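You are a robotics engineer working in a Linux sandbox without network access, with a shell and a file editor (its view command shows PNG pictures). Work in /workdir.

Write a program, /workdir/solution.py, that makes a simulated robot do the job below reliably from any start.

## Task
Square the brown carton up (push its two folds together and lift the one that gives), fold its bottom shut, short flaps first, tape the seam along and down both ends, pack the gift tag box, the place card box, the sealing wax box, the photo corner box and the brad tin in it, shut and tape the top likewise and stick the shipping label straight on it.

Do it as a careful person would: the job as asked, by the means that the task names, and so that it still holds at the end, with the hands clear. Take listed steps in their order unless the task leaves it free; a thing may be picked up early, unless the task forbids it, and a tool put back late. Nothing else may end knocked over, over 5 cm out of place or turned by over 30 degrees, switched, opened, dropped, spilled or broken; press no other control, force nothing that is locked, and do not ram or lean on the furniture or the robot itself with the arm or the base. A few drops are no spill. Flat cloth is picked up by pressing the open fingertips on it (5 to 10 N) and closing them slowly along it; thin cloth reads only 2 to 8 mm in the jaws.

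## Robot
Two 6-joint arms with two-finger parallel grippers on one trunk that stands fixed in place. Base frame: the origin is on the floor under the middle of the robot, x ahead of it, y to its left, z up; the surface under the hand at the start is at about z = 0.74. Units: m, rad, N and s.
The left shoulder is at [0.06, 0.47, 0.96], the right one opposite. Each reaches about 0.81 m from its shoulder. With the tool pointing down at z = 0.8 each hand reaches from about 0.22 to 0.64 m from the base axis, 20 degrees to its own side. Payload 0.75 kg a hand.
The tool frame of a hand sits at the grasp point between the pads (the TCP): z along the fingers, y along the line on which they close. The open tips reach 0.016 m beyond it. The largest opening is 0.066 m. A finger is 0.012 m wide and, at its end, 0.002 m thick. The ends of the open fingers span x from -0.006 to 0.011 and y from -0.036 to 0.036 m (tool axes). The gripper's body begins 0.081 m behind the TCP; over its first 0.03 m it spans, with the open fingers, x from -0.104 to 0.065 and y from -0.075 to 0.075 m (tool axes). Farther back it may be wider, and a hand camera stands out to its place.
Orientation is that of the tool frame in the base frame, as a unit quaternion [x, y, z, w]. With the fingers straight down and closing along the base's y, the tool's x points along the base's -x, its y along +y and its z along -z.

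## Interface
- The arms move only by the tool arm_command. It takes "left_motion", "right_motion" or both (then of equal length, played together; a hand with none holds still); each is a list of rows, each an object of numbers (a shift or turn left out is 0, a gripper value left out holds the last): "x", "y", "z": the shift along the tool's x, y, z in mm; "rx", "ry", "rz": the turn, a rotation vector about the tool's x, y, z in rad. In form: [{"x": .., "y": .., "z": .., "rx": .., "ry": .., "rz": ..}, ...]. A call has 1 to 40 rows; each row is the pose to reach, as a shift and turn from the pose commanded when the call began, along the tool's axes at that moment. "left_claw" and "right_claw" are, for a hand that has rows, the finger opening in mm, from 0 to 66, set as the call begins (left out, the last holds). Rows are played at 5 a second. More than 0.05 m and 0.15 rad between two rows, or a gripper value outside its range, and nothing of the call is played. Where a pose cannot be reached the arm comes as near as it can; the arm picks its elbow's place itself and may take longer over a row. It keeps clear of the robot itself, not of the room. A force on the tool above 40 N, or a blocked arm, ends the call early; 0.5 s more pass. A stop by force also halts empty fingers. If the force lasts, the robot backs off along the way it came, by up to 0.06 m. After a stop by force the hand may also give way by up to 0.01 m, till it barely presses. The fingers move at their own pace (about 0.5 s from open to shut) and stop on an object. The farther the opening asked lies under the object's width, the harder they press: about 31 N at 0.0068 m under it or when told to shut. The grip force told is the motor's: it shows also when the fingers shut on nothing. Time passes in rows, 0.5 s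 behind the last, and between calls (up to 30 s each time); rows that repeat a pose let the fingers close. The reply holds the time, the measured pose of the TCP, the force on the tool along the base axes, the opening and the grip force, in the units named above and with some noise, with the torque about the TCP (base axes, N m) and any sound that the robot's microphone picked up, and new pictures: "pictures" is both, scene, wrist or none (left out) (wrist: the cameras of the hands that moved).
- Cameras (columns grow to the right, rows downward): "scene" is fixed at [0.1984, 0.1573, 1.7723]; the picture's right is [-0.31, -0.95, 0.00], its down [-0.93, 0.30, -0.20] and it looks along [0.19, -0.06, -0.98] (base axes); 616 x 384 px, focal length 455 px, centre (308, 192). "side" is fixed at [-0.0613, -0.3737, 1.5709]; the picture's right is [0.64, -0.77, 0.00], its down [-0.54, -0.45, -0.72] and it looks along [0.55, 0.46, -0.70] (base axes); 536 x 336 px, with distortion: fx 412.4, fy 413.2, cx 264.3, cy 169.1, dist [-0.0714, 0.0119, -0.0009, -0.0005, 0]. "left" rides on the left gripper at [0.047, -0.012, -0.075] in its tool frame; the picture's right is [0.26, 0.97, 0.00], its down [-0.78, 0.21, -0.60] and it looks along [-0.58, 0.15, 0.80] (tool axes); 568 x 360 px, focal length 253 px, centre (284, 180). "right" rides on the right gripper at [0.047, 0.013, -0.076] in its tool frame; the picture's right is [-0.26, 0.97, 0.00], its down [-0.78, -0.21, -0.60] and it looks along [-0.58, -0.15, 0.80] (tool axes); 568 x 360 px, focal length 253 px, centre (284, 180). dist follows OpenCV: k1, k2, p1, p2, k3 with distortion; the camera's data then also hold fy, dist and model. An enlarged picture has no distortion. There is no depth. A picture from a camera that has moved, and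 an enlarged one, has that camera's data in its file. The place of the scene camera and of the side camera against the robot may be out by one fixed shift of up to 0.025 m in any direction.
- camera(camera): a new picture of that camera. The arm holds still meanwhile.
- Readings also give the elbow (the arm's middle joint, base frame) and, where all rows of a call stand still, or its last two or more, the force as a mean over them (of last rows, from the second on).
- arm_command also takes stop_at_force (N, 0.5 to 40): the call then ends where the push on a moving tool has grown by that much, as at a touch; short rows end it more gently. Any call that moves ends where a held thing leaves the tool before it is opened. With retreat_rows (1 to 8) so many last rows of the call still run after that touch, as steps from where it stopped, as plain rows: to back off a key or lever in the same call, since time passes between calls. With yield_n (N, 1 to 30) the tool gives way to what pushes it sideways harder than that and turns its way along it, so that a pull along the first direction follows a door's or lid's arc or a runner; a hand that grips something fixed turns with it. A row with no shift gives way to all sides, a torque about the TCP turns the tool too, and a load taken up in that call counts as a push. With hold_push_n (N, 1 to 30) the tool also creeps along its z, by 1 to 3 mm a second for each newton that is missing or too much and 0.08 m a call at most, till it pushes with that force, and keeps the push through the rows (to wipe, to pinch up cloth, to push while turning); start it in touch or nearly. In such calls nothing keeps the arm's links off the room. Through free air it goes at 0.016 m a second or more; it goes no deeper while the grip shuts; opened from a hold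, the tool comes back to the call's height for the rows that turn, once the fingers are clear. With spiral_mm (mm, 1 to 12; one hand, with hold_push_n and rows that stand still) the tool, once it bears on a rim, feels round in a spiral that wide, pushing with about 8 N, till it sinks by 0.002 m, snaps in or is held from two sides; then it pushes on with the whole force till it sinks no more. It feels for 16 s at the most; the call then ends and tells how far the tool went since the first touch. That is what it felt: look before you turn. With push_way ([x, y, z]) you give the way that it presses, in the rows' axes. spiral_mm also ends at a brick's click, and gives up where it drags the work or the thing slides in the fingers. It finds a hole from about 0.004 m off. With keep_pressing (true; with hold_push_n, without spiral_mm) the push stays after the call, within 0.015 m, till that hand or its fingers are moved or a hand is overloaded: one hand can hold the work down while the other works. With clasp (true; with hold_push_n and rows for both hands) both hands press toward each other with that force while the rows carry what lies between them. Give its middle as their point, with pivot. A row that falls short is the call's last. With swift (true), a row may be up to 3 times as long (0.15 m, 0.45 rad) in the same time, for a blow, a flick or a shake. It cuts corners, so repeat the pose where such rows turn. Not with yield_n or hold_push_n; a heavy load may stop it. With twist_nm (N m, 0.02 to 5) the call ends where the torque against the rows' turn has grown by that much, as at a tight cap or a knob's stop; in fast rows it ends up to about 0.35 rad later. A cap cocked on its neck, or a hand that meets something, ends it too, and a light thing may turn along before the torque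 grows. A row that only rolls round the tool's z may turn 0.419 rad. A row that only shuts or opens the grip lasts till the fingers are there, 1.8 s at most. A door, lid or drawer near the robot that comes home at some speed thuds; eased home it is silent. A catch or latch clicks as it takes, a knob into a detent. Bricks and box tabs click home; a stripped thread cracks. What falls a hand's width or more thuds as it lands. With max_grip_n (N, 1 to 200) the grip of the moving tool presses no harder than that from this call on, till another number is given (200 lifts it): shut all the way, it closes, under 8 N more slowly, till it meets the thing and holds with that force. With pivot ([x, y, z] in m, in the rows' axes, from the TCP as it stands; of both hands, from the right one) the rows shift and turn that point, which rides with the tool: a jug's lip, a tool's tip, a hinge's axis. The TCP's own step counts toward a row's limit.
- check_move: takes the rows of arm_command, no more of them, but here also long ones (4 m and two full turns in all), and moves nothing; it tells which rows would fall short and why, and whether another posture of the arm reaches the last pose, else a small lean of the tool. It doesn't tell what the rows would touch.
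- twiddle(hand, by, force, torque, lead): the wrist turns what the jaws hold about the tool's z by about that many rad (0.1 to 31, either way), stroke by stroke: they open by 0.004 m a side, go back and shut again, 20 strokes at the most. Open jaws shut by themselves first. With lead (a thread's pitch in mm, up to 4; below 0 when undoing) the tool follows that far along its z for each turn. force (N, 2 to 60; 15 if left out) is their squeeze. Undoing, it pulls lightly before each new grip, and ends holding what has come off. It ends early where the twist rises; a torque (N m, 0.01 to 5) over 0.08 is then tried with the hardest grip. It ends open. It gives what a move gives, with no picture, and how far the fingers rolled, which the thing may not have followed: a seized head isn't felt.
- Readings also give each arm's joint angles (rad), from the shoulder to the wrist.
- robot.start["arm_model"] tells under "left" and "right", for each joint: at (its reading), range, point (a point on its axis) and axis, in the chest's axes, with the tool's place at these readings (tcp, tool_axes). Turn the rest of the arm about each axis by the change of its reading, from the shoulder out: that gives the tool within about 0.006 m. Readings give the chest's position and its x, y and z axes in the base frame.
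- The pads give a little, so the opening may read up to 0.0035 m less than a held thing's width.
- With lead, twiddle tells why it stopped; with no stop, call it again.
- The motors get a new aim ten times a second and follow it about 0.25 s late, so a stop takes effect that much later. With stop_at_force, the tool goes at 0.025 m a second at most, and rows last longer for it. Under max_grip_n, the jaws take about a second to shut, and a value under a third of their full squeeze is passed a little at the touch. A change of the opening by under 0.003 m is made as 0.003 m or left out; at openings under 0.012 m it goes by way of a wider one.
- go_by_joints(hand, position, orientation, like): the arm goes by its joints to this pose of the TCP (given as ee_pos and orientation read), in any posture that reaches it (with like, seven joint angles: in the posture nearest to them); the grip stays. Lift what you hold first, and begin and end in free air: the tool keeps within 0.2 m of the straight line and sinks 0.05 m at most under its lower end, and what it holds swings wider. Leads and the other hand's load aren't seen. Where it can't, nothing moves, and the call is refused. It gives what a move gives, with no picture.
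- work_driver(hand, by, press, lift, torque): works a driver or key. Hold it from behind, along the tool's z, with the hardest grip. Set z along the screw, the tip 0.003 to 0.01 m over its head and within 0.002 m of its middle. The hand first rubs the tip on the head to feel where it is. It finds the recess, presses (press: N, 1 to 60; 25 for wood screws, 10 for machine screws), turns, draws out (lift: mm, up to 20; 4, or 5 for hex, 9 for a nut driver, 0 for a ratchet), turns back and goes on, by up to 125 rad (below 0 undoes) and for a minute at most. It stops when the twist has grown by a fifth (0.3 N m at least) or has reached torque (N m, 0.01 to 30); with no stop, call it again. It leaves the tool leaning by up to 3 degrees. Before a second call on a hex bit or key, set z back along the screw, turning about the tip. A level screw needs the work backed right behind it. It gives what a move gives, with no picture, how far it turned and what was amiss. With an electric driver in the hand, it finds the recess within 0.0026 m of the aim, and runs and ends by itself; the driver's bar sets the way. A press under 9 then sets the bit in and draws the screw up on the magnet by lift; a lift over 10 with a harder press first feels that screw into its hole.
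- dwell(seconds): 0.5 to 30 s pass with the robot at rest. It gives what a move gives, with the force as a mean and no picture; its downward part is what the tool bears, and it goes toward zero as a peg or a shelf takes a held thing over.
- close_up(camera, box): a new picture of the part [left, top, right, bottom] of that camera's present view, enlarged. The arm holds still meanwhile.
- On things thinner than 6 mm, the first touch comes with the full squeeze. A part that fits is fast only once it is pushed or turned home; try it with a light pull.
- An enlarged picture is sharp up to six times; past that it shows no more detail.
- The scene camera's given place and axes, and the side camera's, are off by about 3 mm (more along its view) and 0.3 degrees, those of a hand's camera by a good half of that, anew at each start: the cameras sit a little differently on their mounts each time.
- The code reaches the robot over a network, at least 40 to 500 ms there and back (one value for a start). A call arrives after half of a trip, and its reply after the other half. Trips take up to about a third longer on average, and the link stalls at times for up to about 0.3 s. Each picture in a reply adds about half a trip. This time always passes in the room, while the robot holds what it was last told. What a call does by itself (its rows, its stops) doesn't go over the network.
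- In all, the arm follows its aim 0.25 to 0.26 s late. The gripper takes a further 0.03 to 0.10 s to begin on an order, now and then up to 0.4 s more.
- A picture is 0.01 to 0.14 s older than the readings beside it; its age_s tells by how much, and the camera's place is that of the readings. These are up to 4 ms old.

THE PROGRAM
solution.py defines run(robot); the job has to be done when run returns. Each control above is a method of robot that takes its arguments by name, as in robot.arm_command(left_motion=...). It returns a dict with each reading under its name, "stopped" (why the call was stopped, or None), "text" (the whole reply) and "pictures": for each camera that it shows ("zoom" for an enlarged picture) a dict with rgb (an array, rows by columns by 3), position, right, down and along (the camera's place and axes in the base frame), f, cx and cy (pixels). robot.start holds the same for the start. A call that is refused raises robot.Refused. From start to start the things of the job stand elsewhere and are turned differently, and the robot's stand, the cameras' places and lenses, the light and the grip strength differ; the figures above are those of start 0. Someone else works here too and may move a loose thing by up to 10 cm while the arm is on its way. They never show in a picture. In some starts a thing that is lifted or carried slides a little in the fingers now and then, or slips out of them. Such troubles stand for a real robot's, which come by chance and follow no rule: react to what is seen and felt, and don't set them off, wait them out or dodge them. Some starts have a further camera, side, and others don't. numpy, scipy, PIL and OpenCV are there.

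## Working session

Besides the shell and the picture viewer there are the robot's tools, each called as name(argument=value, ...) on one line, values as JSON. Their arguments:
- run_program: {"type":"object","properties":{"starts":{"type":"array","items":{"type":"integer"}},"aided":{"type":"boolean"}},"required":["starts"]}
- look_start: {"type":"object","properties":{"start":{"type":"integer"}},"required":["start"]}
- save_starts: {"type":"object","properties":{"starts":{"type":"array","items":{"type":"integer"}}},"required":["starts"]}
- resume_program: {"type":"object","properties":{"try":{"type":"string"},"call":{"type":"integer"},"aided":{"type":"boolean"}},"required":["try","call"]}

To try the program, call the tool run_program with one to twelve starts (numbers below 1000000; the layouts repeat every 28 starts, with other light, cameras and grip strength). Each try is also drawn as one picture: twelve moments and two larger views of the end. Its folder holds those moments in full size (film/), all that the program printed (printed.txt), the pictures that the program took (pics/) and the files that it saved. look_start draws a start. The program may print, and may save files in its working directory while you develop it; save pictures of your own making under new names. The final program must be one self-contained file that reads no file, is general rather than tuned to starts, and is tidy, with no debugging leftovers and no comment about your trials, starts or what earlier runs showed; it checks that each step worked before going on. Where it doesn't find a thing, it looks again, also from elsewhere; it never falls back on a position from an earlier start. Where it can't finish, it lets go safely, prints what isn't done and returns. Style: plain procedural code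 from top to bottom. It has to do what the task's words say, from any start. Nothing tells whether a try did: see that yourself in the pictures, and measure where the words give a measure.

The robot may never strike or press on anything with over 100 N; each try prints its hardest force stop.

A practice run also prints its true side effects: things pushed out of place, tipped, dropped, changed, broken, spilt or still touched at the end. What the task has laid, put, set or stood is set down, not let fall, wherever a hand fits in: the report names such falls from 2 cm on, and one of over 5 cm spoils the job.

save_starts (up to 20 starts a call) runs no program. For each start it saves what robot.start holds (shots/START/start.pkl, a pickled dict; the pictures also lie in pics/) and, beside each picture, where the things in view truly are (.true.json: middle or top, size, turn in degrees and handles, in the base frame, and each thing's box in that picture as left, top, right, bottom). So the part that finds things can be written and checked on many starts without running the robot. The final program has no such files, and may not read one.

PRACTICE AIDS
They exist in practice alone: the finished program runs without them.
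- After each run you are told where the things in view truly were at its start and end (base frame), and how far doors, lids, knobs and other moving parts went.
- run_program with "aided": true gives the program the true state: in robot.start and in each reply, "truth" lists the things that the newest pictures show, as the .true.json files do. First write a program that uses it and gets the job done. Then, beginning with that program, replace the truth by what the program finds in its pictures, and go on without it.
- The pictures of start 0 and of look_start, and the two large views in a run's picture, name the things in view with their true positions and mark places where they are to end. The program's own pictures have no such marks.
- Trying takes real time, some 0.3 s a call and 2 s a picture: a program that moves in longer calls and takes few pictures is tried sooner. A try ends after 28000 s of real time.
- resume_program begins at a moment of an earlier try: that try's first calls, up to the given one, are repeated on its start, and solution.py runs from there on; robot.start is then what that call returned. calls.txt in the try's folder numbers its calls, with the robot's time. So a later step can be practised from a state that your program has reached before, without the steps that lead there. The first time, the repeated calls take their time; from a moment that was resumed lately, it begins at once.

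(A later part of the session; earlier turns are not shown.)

```bash
cd /workdir && cat src/p4_seeing.py
```

```text
# ------------------------------------------------------------------ seeing

SPOT = {}       # for each thing, where it was last seen: x, y and turn in degrees
PALETTE = dict(grey=(0.04, -0.08), card=(0.26, -0.4), wood=(0.53, -0.63), orange=(0.45, -1.0), mat=(-0.35, -0.27),
               green=(-0.17, -0.36), pink=(0.21, -0.03), red=(0.85, -0.2), blue=(-0.22, 0.24))
# For each thing to pack: length, width, height and the colours of its box.
ITEMS = {'place card box': (0.095, 0.055, 0.03, 'pink red'), 'gift tag box': (0.09, 0.052, 0.028, 'green mat'),
         'sealing wax box': (0.1, 0.04, 0.024, 'red'), 'photo corner box': (0.06, 0.045, 0.026, 'blue'),
         'brad tin': (0.046, 0.046, 0.022, 'card wood orange')}
TRAY_FLOOR, LABEL_HEIGHT, GUN_MIDDLE = 0.745, 0.815, 0.769
LENGTH, BREADTH, HEIGHT, FLAP = 0.227, 0.153, 0.096, (0.076, 0.072)
# For each way the carton rests: the turn of its axes (length, breadth, toward the open end) and its middle's height.
STANCES = {'lying': (rot(X, -np.pi / 2), TABLE + BREADTH / 2 + 0.001), 'inverted': (np.eye(3), 0.864), 'upright': (np.eye(3), 0.791)}


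def share(picture, names):
    """For each pixel, how far it has one of the named colours, from 0 to 1."""
    if 'shares' not in picture:
        red, blue, light = colours(picture)
        far = np.array([(red - r) ** 2 + (blue - b) ** 2 for r, b in PALETTE.values()])
        weight = np.exp((far.min(0) - far) / 0.015)
        lit = np.clip((light - 3.2) / 0.4, 0, 1)
        shares = picture['shares'] = dict(zip(PALETTE, weight / weight.sum(0) * lit))
        bright = np.clip((light - 4.75) / 0.3, 0, 1)
        shares['white'] = shares['grey'] * bright
        shares['dark'] = 1 - lit + (shares['grey'] + shares['pink']) * (1 - bright)
        shares['pink'] = shares['pink'] * bright
    return sum(picture['shares'][name] for name in names.split())


def clue(picture, names):
    """For each pixel: 1 where it has one of these colours, -1 where it hasn't, 0 where the robot may hide it."""
    return 2 * share(picture, names) - 1 + (0 if 'dark' in names else share(picture, 'dark'))


def paint(picture, parts):
    """An image of which part shows where. A part is (number, points of a convex body); later ones cover earlier ones."""
    image = np.zeros(picture['rgb'].shape[:2], np.uint8)
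    for number, points in parts:
        cv2.fillConvexPoly(image, cv2.convexHull(np.round(16 * project(picture, points)).astype(np.int32)), number, shift=4)
    return image


def agreement(picture, parts, clues):
    """How well the parts agree with the clues, one for each number: in sum, and as a mean from -1 to 1."""
    image = paint(picture, parts)
    u, v, w, h = cv2.boundingRect(image)
    image = image[v:v + h, u:u + w]
    total = sum(float(field[v:v + h, u:u + w][image == k + 1].sum()) for k, field in enumerate(clues))
    return total, total / max(np.count_nonzero(image), 1)


def climb(score, x, steps, rounds=5):
    """Search from x for the highest score, in ever finer steps."""
    x = np.array(x, float)
    best = score(x)
    for moves in (np.diag(steps)[np.flatnonzero(steps)] / 2 ** k for k in range(rounds)):
        for _ in range(15):
            start = x
            for move in list(moves) + [None]:
                for trial in [2 * x - start] if move is None else [x + move, x - move]:
                    value = score(trial)
                    if value > best:
                        best, x = value, trial
                        break
            if x is start:
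                break
    return x


def on_plane(picture, pixels, z):
    """The points at this height that show at these pixels."""
    C = picture['pose']
    d = ((np.asarray(pixels) - picture['centre']) / picture['f']) @ C[:3, :2].T + C[:3, 2]
    return C[:3, 3] + d * (z - C[2, 3]) / np.minimum(d[..., 2:], -0.01)


def scan(picture, model, clues, guess, reach, turns):
    """The place within reach of the guess, and the turn, at which a model agrees best with the clues."""
    found = []
    small = [cv2.resize(field.astype(np.float32), None, fx=0.5, fy=0.5, interpolation=cv2.INTER_AREA) for field in clues]
    z = np.mean(model(guess)[-1][1][:, 2])
    middle = on_plane(picture, np.array(picture['rgb'].shape[1::-1]) / 2, z)
    for turn in turns:
        image = paint(picture, model(np.r_[middle[:2], guess[2] + turn, guess[3:]]))[::2, ::2]
        u, v, w, h = cv2.boundingRect(image)
        anchor = np.clip((project(picture, middle) / 2 - [u, v]).astype(int), 0, [w - 1, h - 1])
        score = sum(cv2.filter2D(field, -1, (image[v:v + h, u:u + w] == k + 1).astype(np.float32), anchor=tuple(anchor.tolist()),
                                 borderType=cv2.BORDER_CONSTANT) for k, field in enumerate(small))
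        spots = on_plane(picture, 2 * np.stack(np.indices(score.shape)[::-1], -1), z)[..., :2]
        score[np.linalg.norm(spots - guess[:2], axis=2) > reach] = -1e9
        found.append((score.max(), np.r_[spots.reshape(-1, 2)[score.argmax()], guess[2] + turn, guess[3:]]))
    return max(found, key=lambda option: option[0])[1]


def disc(x, y, radius, heights):
    return np.array([[x + radius * np.cos(a), y + radius * np.sin(a), z] for a in np.arange(16) * np.pi / 8 for z in heights])


def shape_of(name):
    """A thing's parts in its own frame, and the colours that they show in."""
    if name == 'tape gun':
        return [(1, corners((-0.19, -0.062), (-0.037, -0.017), (0.757, 0.781))), (2, disc(0, 0, 0.053, (0.748, 0.797))),
                (1, disc(0, 0, 0.037, (0.798,)))], ['blue', 'orange wood card']
    if name == 'label':
        return [(1, corners((-0.025, 0.08), (-0.052, 0.052), (LABEL_HEIGHT,))),
                (2, corners((-0.057, 0.057), (-0.038, 0.038), (LABEL_HEIGHT,)))], ['dark', 'white']
    if name == 'tray':
        return [(1, corners((-0.145, 0.145), (-0.1, 0.1), (TABLE, 0.751)))], ['card white pink red blue green']
    length, breadth, height, paints = ITEMS[name]
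    a, b, top = length / 2, breadth / 2, TRAY_FLOOR + height
    if length == breadth:
        return [(1, disc(0, 0, a + 0.01, (top,))), (2, disc(0, 0, a - 0.0055, (top,)))], [paints, 'white']
    return [(1, corners((-a, a), (-b, b), (TRAY_FLOOR, top))),
            (2, corners((0.0065 - a, a - 0.0065), (0.0065 - b, b - 0.0065), (top,)))], [paints, 'white']


def find(name, picture, guess, reach=0.0, swing=0):
    """Where a thing is in a picture, within reach and swing of the guess, and how well it matches there."""
    parts, paints = shape_of(name)
    clues = [clue(picture, names) for names in paints]

    def model(spot):
        return [(number, apply(placed(spot), points)) for number, points in parts]

    if reach:
        guess = scan(picture, model, clues, np.array(guess, float), reach, np.arange(-swing, swing + 1, 8))
    spot = climb(lambda x: agreement(picture, model(x), clues)[0], guess, [0.004, 0.004, 4 * (name != 'brad tin')])
    return spot, agreement(picture, model(spot), clues)[1]


def around(spot, reach, top=0.8):
    return corners(spot[0] + np.array([-reach, reach]), spot[1] + np.array([-reach, reach]), (TABLE, top))


def part_of(spot, x, y, a, b, top, turn=0):
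    """A box to keep clear of, given in the frame of a thing."""
    return (*apply(placed(spot), [x, y, 0])[:2], spot[2] + turn), a, b, top


def remember(name, spot):
    SPOT[name] = np.array(spot, float)
    if name == 'tape gun':
        BLOCKS[name] = [part_of(spot, 0, 0, 0.052, 0.022, 0.802, turn) for turn in (0, 45, 90, 135)] + [
            part_of(spot, -0.126, -0.027, 0.066, 0.012, 0.784), part_of(spot, 0.075, -0.043, 0.045, 0.03, 0.798)]
    elif name == 'label':
        BLOCKS['feeder'] = [part_of(spot, 0.026, 0, 0.062, 0.062, LABEL_HEIGHT)]
    elif name == 'tray':
        BLOCKS[name] = [part_of(spot, 0, 0, 0.145, 0.1, 0.752)]
    else:
        length, breadth, height, _ = ITEMS[name]
        BLOCKS[name] = [part_of(spot, 0, 0, length / 2, breadth / 2, TRAY_FLOOR + height)]


def look_for(name, guess=None, reach=0.13, swing=40):
    """Find a thing with the scene camera: first widely, then close up; if need be once more, with the hands away."""
    guess = SPOT[name] if guess is None else guess
    size = np.abs(np.vstack([points for _, points in shape_of(name)[0]])[:, :2]).max()
    for wider in (0, 0.1):
        spot = find(name, look_at(around(guess, reach + wider + size / 2), 0), guess, reach + wider, swing)[0]
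        picture = look_at(np.vstack([apply(placed(spot), points) for _, points in shape_of(name)[0]]), 0.04)
        spot, match = find(name, picture, spot, 0.03, 8)
        if match > 0.3:
            return remember(name, spot)
        park(*[hand for hand in SIDE if not len(ARM[hand]['held'])])
    raise Failed(f'the {name} is not to be seen')


def find_leaflet():
    """Keep clear of the leaflet that stands on the far side of the mat: all that is white there."""
    mat = STATE['mat']
    picture = CAMERA['scene']['whole']
    spots = corners(mat[0] + np.arange(0.05, 0.3, 0.005), mat[1] + np.arange(-0.24, 0.24, 0.005), (TABLE,))
    white = spots[sample(picture, ndimage.minimum_filter(share(picture, 'white'), 3), spots) > 0.5]
    if len(white) < 50:
        return
    near, turn = max((np.percentile((white[:, :2] - mat) @ heading(t)[:2], 0.5), t) for t in range(-30, 31, 3))
    BLOCKS['leaflet'] = [part_of((*mat, turn), near + 0.1 + 0.3 * rise, 0, 0.1, 0.22, TABLE + rise + 0.09) for rise in (0, 0.09, 0.18)]


def carton_parts(stance, x):
    """The carton's panels. x holds its spot, the angle between its walls and how far each flap of the open end is shut."""
    if stance == 'flat':
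        return [(1, apply(placed(x), corners((-0.185, 0.185), (-0.123, 0.123), (TABLE, TABLE + 0.009))))]
    axes, middle = STANCES[stance]
    side = BREADTH * heading(x[3] if stance != 'lying' else 180 - x[3])
    ring = np.array([-LENGTH * X - side, LENGTH * X - side, LENGTH * X + side, -LENGTH * X + side]) / 2
    T = placed(x, middle - (stance == 'lying') * (BREADTH - side[1]) / 2) @ pose([0, 0, 0], axes)
    panels = []
    for k in range(4):
        edge = ring[[k, (k + 1) % 4]]
        inward = np.cross(Z, unit(edge[1] - edge[0]))
        hinge = edge + 0.004 * unit(edge[1] - edge[0]) * [[1], [-1]]
        panels.append(np.vstack([edge + HEIGHT / 2 * Z, edge - HEIGHT / 2 * Z]))
        for end, angle in ((1, x[4 + k] * DEG), (-1, np.pi / 2 * STATE['taped'])):
            out = FLAP[k % 2] * (end * Z * np.cos(angle) + inward * np.sin(angle))
            panels.append(np.vstack([hinge, hinge + out]) + end * HEIGHT / 2 * Z)
    return [(1, apply(T, panel)) for panel in panels]


def card_clue(picture):
    """Where a picture shows the carton. Before the mat, all that is brown is taken for it."""
    mat = paint(picture, [(1, corners(*[m + np.array([0.01 - s / 2, s / 2 - 0.01]) for m, s in zip(STATE['mat'], MAT_SIZE)], (TABLE,)))])
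    others = paint(picture, [(1, apply(placed(spot), corners((-a - 0.004, a + 0.004), (-b - 0.004, b + 0.004), (TABLE, top))))
                             for name in ('tray', 'tape gun') for spot, a, b, top in BLOCKS.get(name, [])])
    first = CAMERA['scene']['whole']
    behind = sample(first, share(first, 'card'), on_plane(picture, np.stack(np.indices(mat.shape)[::-1], -1), TABLE))
    brown = np.where(mat, share(picture, 'card wood orange'), share(picture, 'card') * (1 - behind) - 0.4 * share(picture, 'wood'))
    return brown * (others == 0) - share(picture, 'mat green blue') - 0.5 * share(picture, 'white')


def fit_carton(pictures, stance, guess, reach, swing):
    """The carton's spot, wall angle and flap angles in these pictures, and how well it matches there."""
    clues = [[card_clue(picture)] for picture in pictures]
    area = sum(np.count_nonzero(paint(picture, carton_parts(stance, guess))) for picture in pictures)
    spread = np.array([10] + [20] * 4)

    def score(x):
        parts = carton_parts(stance, x)
        seen = sum(agreement(picture, parts, fields)[0] for picture, fields in zip(pictures, clues))
        return seen / area - 0.002 * np.sum(((x - guess)[3:] / spread) ** 2)

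    x = guess
    if reach:
        x = scan(pictures[0], lambda y: carton_parts(stance, y), clues[0], guess, reach, np.arange(-swing, swing + 1, 6))
    x = climb(score, x, [0.008, 0.008, 4] + [0] * 5, 2)
    x = climb(score, x, [0.004, 0.004, 2] + [8 * (stance != 'flat')] * 5, 4)
    return x, agreement(pictures[0], carton_parts(stance, x), clues[0])[1]


def at(spot, along, across, z):
    """A point given along the carton (to the left), across it (away from the robot) and by its height."""
    return np.r_[spot[:2], z] + along * heading(spot[2]) + across * heading(spot[2] - 90)


def expect_carton(stance, spot, flaps=None):
    """Note how the carton rests. Its flaps count from the right-hand wall's end on: long, short, long, short."""
    SPOT['carton'] = np.r_[spot[:3], 90, SPOT['carton'][4:] if flaps is None else flaps]
    STATE['stance'] = stance
    body = apply(inverse(placed(spot)), np.vstack([points for _, points in carton_parts(stance, SPOT['carton'])]))
    low, high = body.min(0), body.max(0)
    BLOCKS['carton'] = [part_of(spot, *(low + high)[:2] / 2, *(high - low)[:2] / 2, high[2])]


def see_carton(reach=0.12, swing=18):
    """Find the carton near where it is expected. Gives its spot, its walls' angle and its flaps' angles."""
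    stance, guess = STATE['stance'], SPOT['carton']
    for wider in (0, 0.1):
        picture = look_at(around(guess, 0.14 + reach / 2 + wider, BLOCKS['carton'][0][3]), 0)
        seen, match = fit_carton([picture], stance, guess, reach + wider, swing + 300 * wider)
        if np.linalg.norm((seen - guess)[:2]) > 0.04:
            picture = look_at(around(seen, 0.18, BLOCKS['carton'][0][3]), 0)
            seen, match = fit_carton([picture], stance, np.r_[seen[:3], guess[3:]], 0, 0)
        if match > 0.35:
            expect_carton(stance, seen)
            return seen
        park(*[hand for hand in SIDE if not len(ARM[hand]['held'])])
    raise Failed('the carton is not to be seen')


def look_round():
    """Find all the things of the job."""
    x, y = STATE['mat']
    STATE['taped'] = False
    look_for('tape gun', (x, y - 0.28, 0), 0.2)
    look_for('label', (x - 0.05, y - 0.45, 0), 0.2, 56)
    picture = look_at(around((x - 0.03, y + 0.35), 0.2), 0)
    for name in ITEMS:
        remember(name, find(name, picture, (x - 0.03, y + 0.35, 0), 0.22, 40)[0])
    remember('tray', find('tray', picture, np.r_[np.median([SPOT[name][:2] for name in ITEMS], 0), 0], 0.08, 16)[0])
    find_leaflet()
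    del BLOCKS['unknown']
    expect_carton('flat', (x - 0.04, y, 90), np.zeros(4))
    see_carton(0.2, 42)
```

```bash
cd /workdir && cat src/p5_carton.py src/p9_run.py dev/dbg.py mk sh dev/off.py
```

```text
# ------------------------------------------------------------------ squaring and turning the carton

PLACE = {}      # where on the table each part of the job is done


def apart(a, b):
    """How far two spots of the carton are from each other, a degree counting as 2 mm."""
    return np.linalg.norm(np.subtract(a[:2], b[:2])) + 0.002 * abs(a[2] - b[2])


def come_near(stations, opening):
    """Bring both hands to the first of their stations, which is in free air."""
    for hand, way in together(stations).items():
        approach(hand, way)
    jaws(left=opening, right=opening)


def still_there():
    """With the hands near it, see whether the carton has stayed where it was."""
    before = SPOT['carton']
    return apart(see_carton(), before) < 0.012


def rise(*hands, by=0.1):
    for hand in hands:
        push(hand, np.zeros(3))
    go(**{hand: shifted(aim(hand), by * Z) for hand in hands})


def clasp(spot, across, z, turned, off):
    """Both hands flat on the carton's end walls, so far off them, having turned it away from the robot by so much."""
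    a = heading(spot[2])
    forth = rot(a, turned * DEG) @ heading(spot[2] - 90)
    poses = {}
    for hand, side in SIDE.items():
        R = frame(-side * a * np.cos(10 * DEG) + forth * np.sin(10 * DEG), forth)
        poses[hand] = pose(at(spot, side * (LENGTH / 2 + off), across, z) - R @ [-0.004, 0, 0.015], R)
    return poses


def clasp_spare(spot, across, z):
    ways = together([clasp(spot, across, z, 0, 0.02), clasp(spot, across, z, 0, -0.008), clasp(spot, across, 0.915, 90, 0)])
    return min(spare(hand, way, 0.046, ('carton',)) for hand, way in ways.items())


def plan_middle():
    """Choose the place between the tray and the tape gun where the carton is turned over."""
    near = max(STATE['mat'][0] - MAT_SIZE[0] / 2 + 0.08, 0.4)
    spots = [np.array([x, SPOT['tray'][1] - y, 90]) for x in near + np.arange(0, 0.07, 0.02) for y in np.arange(0.24, 0.33, 0.01)]
    PLACE['middle'] = max(spots, key=lambda spot: clasp_spare(spot, 0, 0.853) - 0.5 * spot[0])


def flat_room(spot):
    edge = apply(placed(spot), shell((-0.185, 0.185), (-0.123, 0.123), (0.745, 0.746), 0.03))
    return clearance(edge, ('table', 'carton'))


def slide_flat(goal):
    """Press two fingertips on the flat carton and slide it to the goal."""
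    spot = SPOT['carton'][:3]
    blends = [(np.minimum(1, t * move), np.minimum(1, t * turn)) for move, turn in ((1, 1), (1, 2), (2, 1))
              for t in [np.linspace(0, 1, 9)]]
    path = max((spot + (goal - spot) * np.c_[move, move, turn] for move, turn in blends), key=lambda way: min(map(flat_room, way[1:])))
    ways = {}
    for hand, side in SIDE.items():
        points = [at(step, 0.07 * side, 0, TABLE + 0.008) for step in path]
        points = [points[0] + 0.06 * Z, points[0] + 0.012 * Z] + points
        ways[hand] = choose(hand, [[tip(p, tool(bearing(points[6] - SHOULDER[hand]) + turn, tilt)) for p in points]
                                   for tilt in (25, 35, 45) for turn in (0, 20 * side)], 0, ('table', 'carton'))
        approach(hand, ways[hand])
    jaws(left=0, right=0)
    if not still_there():
        return
    go(**{hand: way[1] for hand, way in ways.items()})
    for hand in SIDE:
        push(hand, -7 * Z)
    go(0.008, **{hand: way[2] for hand, way in ways.items()})
    go(0.012, **{hand: way[3:] for hand, way in ways.items()})
    rise(*SIDE, by=0.08)
    expect_carton('flat', goal)


def fold_tool(spot, hand, tilt, turn=0):
    return tool(spot[2] + 90 + 90 * SIDE[hand] + turn, tilt, -90 * SIDE[hand])


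def open_out(height):
    """Push the two folds together and lift the right one, which gives, over the top. Tells whether it did give."""
    spot = SPOT['carton'][:3]
    a, drift = heading(spot[2]), np.clip(PLACE['middle'][1] - spot[1] - 0.075, -0.07, 0)

    def folds(angle):
        """The left fold, which stays on the table, and the right one."""
        slid = drift * np.interp(angle, (45, 85), (0, 1))
        return (at(spot, 0.185 + slid, -0.025, TABLE + 0.0015),
                at(spot, -0.035 + slid - 0.15 * np.cos(angle * DEG), -0.025, 0.7435 + 0.15 * np.sin(angle * DEG)))

    left, right = folds(2)
    right[2] = height
    ways = {hand: choose(hand, [[tip(p + off * SIDE[hand] * a + up * Z, fold_tool(spot, hand, tilt, turn))
                                 for off, up in ((0.008, 0.08), (0.008, 0.012), (0.008, 0), (0, 0))]
                                for turn in (0, 15 * SIDE[hand]) for tilt in (32, 26, 20, 15)], 0, ('table', 'carton'), 0.04)
            for hand, p in (('left', left), ('right', right))}
    low = {hand: way[-1][:3, :3] for hand, way in ways.items()}
    high = choose('right', [[tip(folds(angle)[1], fold_tool(spot, 'right', 45, turn)) for angle in (90, 140)]
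                            for turn in (0, -15, -30)], 0, ('carton',))[0]

    def lifter(angle):
        return tip(folds(angle)[1], between(pose([0, 0, 0], low['right']), high, np.interp(angle, (30, 130), (0, 1)))[:3, :3])

    approach('left', ways['left'])
    approach('right', ways['right'] + [lifter(angle) for angle in (45, 90, 140)])
    jaws(left=0, right=0)
    if not still_there():
        return False
    go(0.015, **{hand: way[1] for hand, way in ways.items()})
    go(0.005, **{hand: way[2] for hand, way in ways.items()})
    settle(*SIDE)
    for squeeze, down, angles in ((6, 0, []), (19, 0, []), (19, 0, [4, 6, 8, 10]), (12, 0, [13, 16, 20, 25]),
                                  (6, 1, range(30, 61, 5)), (4, 4, range(65, 96, 5))):
        push('left', -squeeze * a - 1.5 * Z)
        push('right', squeeze * a - down * Z)
        go(0.01, hold=not angles, left=[tip(folds(angle)[0], low['left']) for angle in angles] or ways['left'][3],
           right=[lifter(angle) for angle in angles] or ways['right'][3])
        if squeeze == 12 and (actual('right') - aim('right'))[:3, 3] @ a > 0.007:
            rise(*SIDE, by=0.08)
            return False
    push('left', np.zeros(3))
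    go(0.02, left=[shifted(aim('left'), 0.01 * a + 0.03 * Z), shifted(aim('left'), 0.07 * a + 0.11 * Z)])
    push('right', -4 * Z + a)
    go(0.01, right=[lifter(angle) for angle in range(100, 139, 5)])
    push('right', np.zeros(3))
    go(0.015, right=[lifter(angle) for angle in range(130, 94, -5)] + [shifted(lifter(92), 0.05 * Z - 0.02 * a)])
    expect_carton('lying', np.r_[at(spot, 0.075 + drift, 0, 0)[:2], spot[2]])
    return True


def square_up():
    plan_middle()
    x = PLACE['middle'][0]
    goal = max((np.array([x, y, 90]) for y in SPOT['tray'][1] - np.arange(0.3, 0.37, 0.005)), key=flat_room)
    for height in (0.7492, 0.7505, 0.748, 0.7492, 0.7518, 0.747):
        for _ in range(3):
            if apart(SPOT['carton'], goal) < 0.025:
                break
            slide_flat(goal)
            see_carton()
        opened = open_out(height)
        park()
        seen = see_carton()
        if opened:
            return
    raise Failed('the carton did not open out')


def turn_over(across, z, goal, goal_z, top):
    """Clasp the carton by its end walls and give it a quarter turn. The goal is where the clasped points end up."""
    for _ in range(3):
        spot = SPOT['carton'][:3]
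        start = np.r_[at(spot, 0, across, 0)[:2], spot[2]]
        stations = [clasp(start, 0, z + 0.12, 0, 0.035), clasp(start, 0, z, 0, 0.018), clasp(start, 0, z, 0, -0.008),
                    clasp(start, 0, top, 0, -0.008)]
        stations += [clasp(start + (goal - start) * t / 90, 0, top, t, -0.008) for t in range(5, 91, 5)]
        stations += [clasp(goal, 0, goal_z, 90, -0.008), clasp(goal, 0, goal_z, 90, 0.025), clasp(goal, 0, goal_z + 0.13, 90, 0.04)]
        come_near(stations, 0.046)
        if still_there():
            break
    go(**stations[1])
    settle(*SIDE)
    go(0.005, **stations[2])
    go(0.015, **together(stations[3:-3]))
    go(0.008, **together(stations[-3:-1]))
    go(**stations[-1])
    park()


def stand_on_top():
    goal = PLACE['middle']
    turn_over(0, 0.853, goal + [0.025, 0, 0], 0.864, 0.92)
    expect_carton('inverted', goal - [0.01, 0, 0])
    see_carton()


# ------------------------------------------------------------------ the job

STEPS = [(calibrate, 'calibrating'), (look_round, 'finding the things'), (square_up, 'squaring the carton up'),
         (stand_on_top, 'standing it on its top')]


def run(robot):
    begin(robot)
    for number, (step, _) in enumerate(STEPS):
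        try:
            step()
        except (Failed, robot.Refused) as why:
            print(f'Stopped: {why}. Not done: ' + ', '.join(name for _, name in STEPS[number:]))
            return


# ================================================================== development overlay
import pickle, os, glob, time, traceback, json
from PIL import Image
np.set_printoptions(precision=3, suppress=True, linewidth=220, legacy='1.25')
DEV = dict(calls=0, truth={}, pics=[], shows=[], t0=time.time(), stage='')
_call, _take, _fit_carton, _find, _play, _hop = call, take, fit_carton, find, play, hop
def clock(): return STATE['readings'].get('clock', 0)
def log(*a):
    with open('log.txt', 'a') as f: print('%4.0f' % clock(), *a, file=f)
    if a[0] in ('FAILED', 'DONE'): print(*a)
def call(control, **k):
    DEV['calls'] += 1
    r = _call(control, **k)
    for t in r.get('truth') or []: DEV['truth'][t['name']] = dict(t, when=DEV['calls'])
    if r.get('stopped'): log('STOP', control, r['stopped'][:110])
    elif 'short by' in r.get('text', ''): log('SHORT', [s for s in r['text'].split('\n') if 'short by' in s][0][:110])
    for s in r.get('text', '').split('\n'):
        if s.startswith('heard'): log(s[:70])
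    return r
def take(name, box=None):
    p = _take(name, box); p['n'] = len(DEV['pics'])
    DEV['pics'].append(dict({k: v for k, v in p.items() if k != 'rgb'}, jpg=cv2.imencode('.webp', p['rgb'], [cv2.IMWRITE_WEBP_QUALITY, 98])[1], stage=DEV['stage'], clock=clock(), tools={h: actual(h) for h in SIDE}, spots=dict(SPOT)))
    return p
def show(p, parts, text):
    im = p['rgb'].copy()
    if parts:
        L = paint(p, parts); im[cv2.dilate(L, np.ones((2, 2), np.uint8)) != cv2.erode(L, np.ones((2, 2), np.uint8))] = (255, 0, 255)
    cv2.putText(im, f"{p.get('n')} t{clock():.0f} {text}", (4, 22), 0, 0.7, (255, 255, 0), 2)
    DEV['shows'].append(1); Image.fromarray(im).save('show_%03d.jpg' % len(DEV['shows']), quality=88)
def fresh(name):
    t = DEV['truth'].get(name); return t if t and t['when'] >= DEV['calls'] - 1 else None
def flaps():
    return {n.split()[2][0] + n.split()[3][0]: round(t['now']) for n, t in DEV['truth'].items() if n.endswith(('flap', 'left wall')) and fresh(n) and abs(t.get('now', 0)) > 3}
def fit_carton(pictures, stance, guess, reach, swing):
    x, m = _fit_carton(pictures, stance, guess, reach, swing); t = fresh('brown carton')
    log('carton', pictures[0]['n'], stance, np.round(x[:2] * 1000).astype(int), np.round(x[2], 1), np.round(x[3:]).astype(int), 'm%.2f' % m, 'd', np.round((x - guess)[:2] * 1000).astype(int), flaps() or '')
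    show(pictures[0], carton_parts(stance, x), stance); return x, m
def find(name, picture, guess, reach=0.0, swing=0):
    s, m = _find(name, picture, guess, reach, swing)
    if reach < 0.1 or m < 0.45 or DEV['stage'] != 'look_round' or name in ITEMS:
        if DEV['stage'] != 'look_round' or m < 0.45 or name in ('tape gun', 'label', 'tray'):
            log(name, picture['camera'], picture['n'], np.round(s[:2] * 1000).astype(int), np.round(s[2], 1), 'm%.2f' % m)
            show(picture, [(k, apply(placed(s), q)) for k, q in shape_of(name)[0]], name)
    return s, m
def play(paths, hold=0, **o):
    _play(paths, hold, **o)
    with open('moves.txt', 'a') as f:
        for h in paths: print('%6.1f' % clock(), DEV['calls'], h[0], np.round(apply(aim(h), FINGERTIP) * 1000).astype(int), 'err', np.round((apply(actual(h), FINGERTIP) - apply(aim(h), FINGERTIP)) * 1000, 1), 'push', np.round(ARM[h]['push'][1], 0), 'F', np.round(STATE['readings'][h + '_wrist_force']), 'w%.1f' % (width(h) * 1000), file=f)
def peek(points, text='', margin=0.03): show(look_at(np.atleast_2d(points), margin), None, text)
KEEP = ['STATE', 'ARM', 'BLOCKS', 'CAMERA', 'MOUNT', 'SPOT', 'PLACE'] + [n for n in ('GUN',) if n in globals()]
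def mark(name):
    robot = STATE.pop('robot'); os.makedirs('marks', exist_ok=True)
    for c in CAMERA.values():
        if 'whole' in c: c['whole'].pop('shares', None)
    STATE['readings'].pop('pictures', None)
    pickle.dump(({k: globals()[k] for k in KEEP}, DEV['calls']), open(f'marks/{clock():07.1f}_{name}.pkl', 'wb')); STATE['robot'] = robot
    log('MARK', name, 'call', DEV['calls'], 'real %.0f' % (time.time() - DEV['t0']))
def run(robot):
    begin(robot); first = 0; names = [s.__name__ for s, _ in STEPS]
    if robot.start.get('clock', 1) > 0:
        f = [f for f in glob.glob(f'/workdir/runs/{RESUME[0]}/marks/*_{RESUME[1]}.pkl')][0]; saved, DEV['calls'] = pickle.load(open(f, 'rb'))
        for k, v in saved.items(): globals()[k].update(v)
        STATE['robot'] = robot; first = names.index(RESUME[1]); log('resumed', f, robot.start.get('clock'))
    try:
        for step, _ in STEPS[first:]:
            DEV['stage'] = step.__name__
            if step.__name__ == UNTIL: break
            if step.__name__ != 'calibrate': mark(step.__name__)
            step()
            if step.__name__ == 'calibrate': log('offsets', *[np.round(ARM[h]['offset'] / DEG, 1) for h in SIDE], 'mat', STATE['mat'])
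        else: DEV['stage'] = 'end'
        mark(DEV['stage'])
        log('DONE')
    except (Failed, robot.Refused) as why:
        log('FAILED', DEV['stage'], why, [f'{f.name}:{f.lineno}' for f in traceback.extract_tb(why.__traceback__)][1:])
    finally:
        pickle.dump(DEV['pics'], open('pics.pkl', 'wb'))
#!/bin/bash
# ./mk final | ./mk [try stage] [until]   (dev build)
cd /workdir
if [ "$1" = final ]; then cat src/p*.py > solution.py
else cat src/p*.py dev/dbg.py > solution.py; [ -f tmp/extra.py ] && cat tmp/extra.py >> solution.py; echo "RESUME = ('$1', '$2'); UNTIL = '$3'" >> solution.py
 [ -n "$2" ] && grep "MARK $2 " runs/$1/log.txt; fi
python3 -m py_compile solution.py && python3 -m pyflakes solution.py 2>/dev/null | grep -v "imported but unused\|redefinition" | head; true
#!/usr/bin/env python3
"./sh run [first [last [cols [width]]]] : montage of show_*.jpg -> tmp/a.png"
import sys, glob, numpy as np, cv2
a = sys.argv[1:]; ims = []
for r in a[0].split(','):
    f = sorted(glob.glob(f'/workdir/runs/{r}*/show_*.jpg')); ims += f[int(a[1]) if len(a) > 1 else 0:(int(a[2]) or None) if len(a) > 2 else None]
cols = int(a[3]) if len(a) > 3 else 4; w = int(a[4]) if len(a) > 4 else 380
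ims = [cv2.resize(cv2.imread(f), (w, int(w * .625)), interpolation=cv2.INTER_AREA) for f in ims]; print(len(ims)); ims += [ims[0] * 0] * (-len(ims) % cols)
cv2.imwrite('/workdir/tmp/a.png', np.vstack([np.hstack(ims[k:k + cols]) for k in range(0, len(ims), cols)]))
import sys, pickle, glob, time
from PIL import Image
for _f in sorted(glob.glob('/workdir/src/p*.py')): exec(compile(open(_f).read(), _f, 'exec'))
np.set_printoptions(precision=4, suppress=True, linewidth=200)
for h in SIDE: ARM[h] = dict(offset=np.zeros(6), q=HOME.copy(), way=np.zeros(6), bias=np.zeros(6), lag=LAG.copy(), seen=[], load=NO_FORCE, push=NO_FORCE, held=np.zeros((0, 3)), opening=0.066)
DBG = False
def conv(name, shot, q=None):
    p = dict(camera=name, rgb=shot['rgb'], f=shot['f'], centre=np.array([shot['cx'], shot['cy']]) - 0.5, told=pose(shot['position'], frame(shot['along'], np.asarray(shot['right']))), joints=q)
    CAMERA.setdefault(name, dict(error=np.eye(4), balance=None)); p['pose'] = camera_pose(p); return p
def save(im, f='/workdir/tmp/a.png'): Image.fromarray(np.ascontiguousarray(im)).save(f)
def tile(ims, cols, w=380):
    ims = [cv2.resize(i, (w, int(w * 0.625)), interpolation=cv2.INTER_AREA) for i in ims]; ims += [ims[0] * 0] * (-len(ims) % cols)
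    return np.vstack([np.hstack(ims[k:k + cols]) for k in range(0, len(ims), cols)])
def calib(run, views=None, verbose=True):
    CAMERA.clear()
    for h in SIDE: ARM[h]['offset'] = np.zeros(6); MOUNT[h] = np.eye(4)
    d = pickle.load(open(run + '/data.pkl', 'rb')); t = time.time()
    P = {k: conv('scene', d[k]) for k in ('scene', 'mat', 'gun', 'tray')}; CAMERA['scene']['whole'] = P['scene']
    V = [conv(h, s, q) for i, (h, q, s) in enumerate(d['views']) if views is None or i % 6 in views]
    balance_on_mat([P['mat']])
    for h in SIDE: balance_on_mat([v for v in V if v['camera'] == h])
    mat = find_mat(P['scene'])
    for v in V + [P['mat']]: v['marks'] = grid_marks(v)
    R = {h: calibrate_arm(h, [v for v in V if v['camera'] == h], mat) for h in SIDE}
    grid = join_arms({h: R[h][0] for h in SIDE}); s = calibrate_scene(P['mat'], V, mat, grid)
    for p in P.values(): p['pose'] = camera_pose(p)
    if verbose:
        print(run[5:], 'L', np.round(ARM['left']['offset'] / DEG, 1), 'R', np.round(ARM['right']['offset'] / DEG, 1), 'grid', np.round(grid % 0.05 * 1000, 1), 'apart', np.round(wrap(R['left'][0] - R['right'][0], .05) * 1000), 'scene', np.round((P['mat']['pose'] - P['mat']['told'])[:3, 3] * 1000), round(s, 2), 'good', [int(R[h][1]) for h in SIDE], 't%.0f' % (time.time() - t))
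    return d, P, V, grid
def rect(p, z, x0, x1, y0, y1, res=0.0005, grid=0.02):
    xs = np.arange(x1, x0, -res); ys = np.arange(y1, y0, -res)
    u = project(p, corners(xs, ys, (z,))).reshape(len(xs), len(ys), 2).astype(np.float32)
    im = cv2.remap(p['rgb'], u[..., 0], u[..., 1], cv2.INTER_CUBIC)
    for x in np.arange(np.ceil(x0 / grid) * grid, x1, grid) if grid else []:
        r = int(round((x1 - x) / res)); im[r:r + 1, ::5] = (255, 255, 0); cv2.putText(im, f'{x:.2f}', (0, r), 0, 0.35, (255, 255, 0))
    for y in np.arange(np.ceil(y0 / grid) * grid, y1, grid) if grid else []:
        c = int(round((y1 - y) / res)); im[::5, c:c + 1] = (255, 255, 0); cv2.putText(im, f'{y:.2f}', (c, 10), 0, 0.3, (255, 255, 0))
    return im
```

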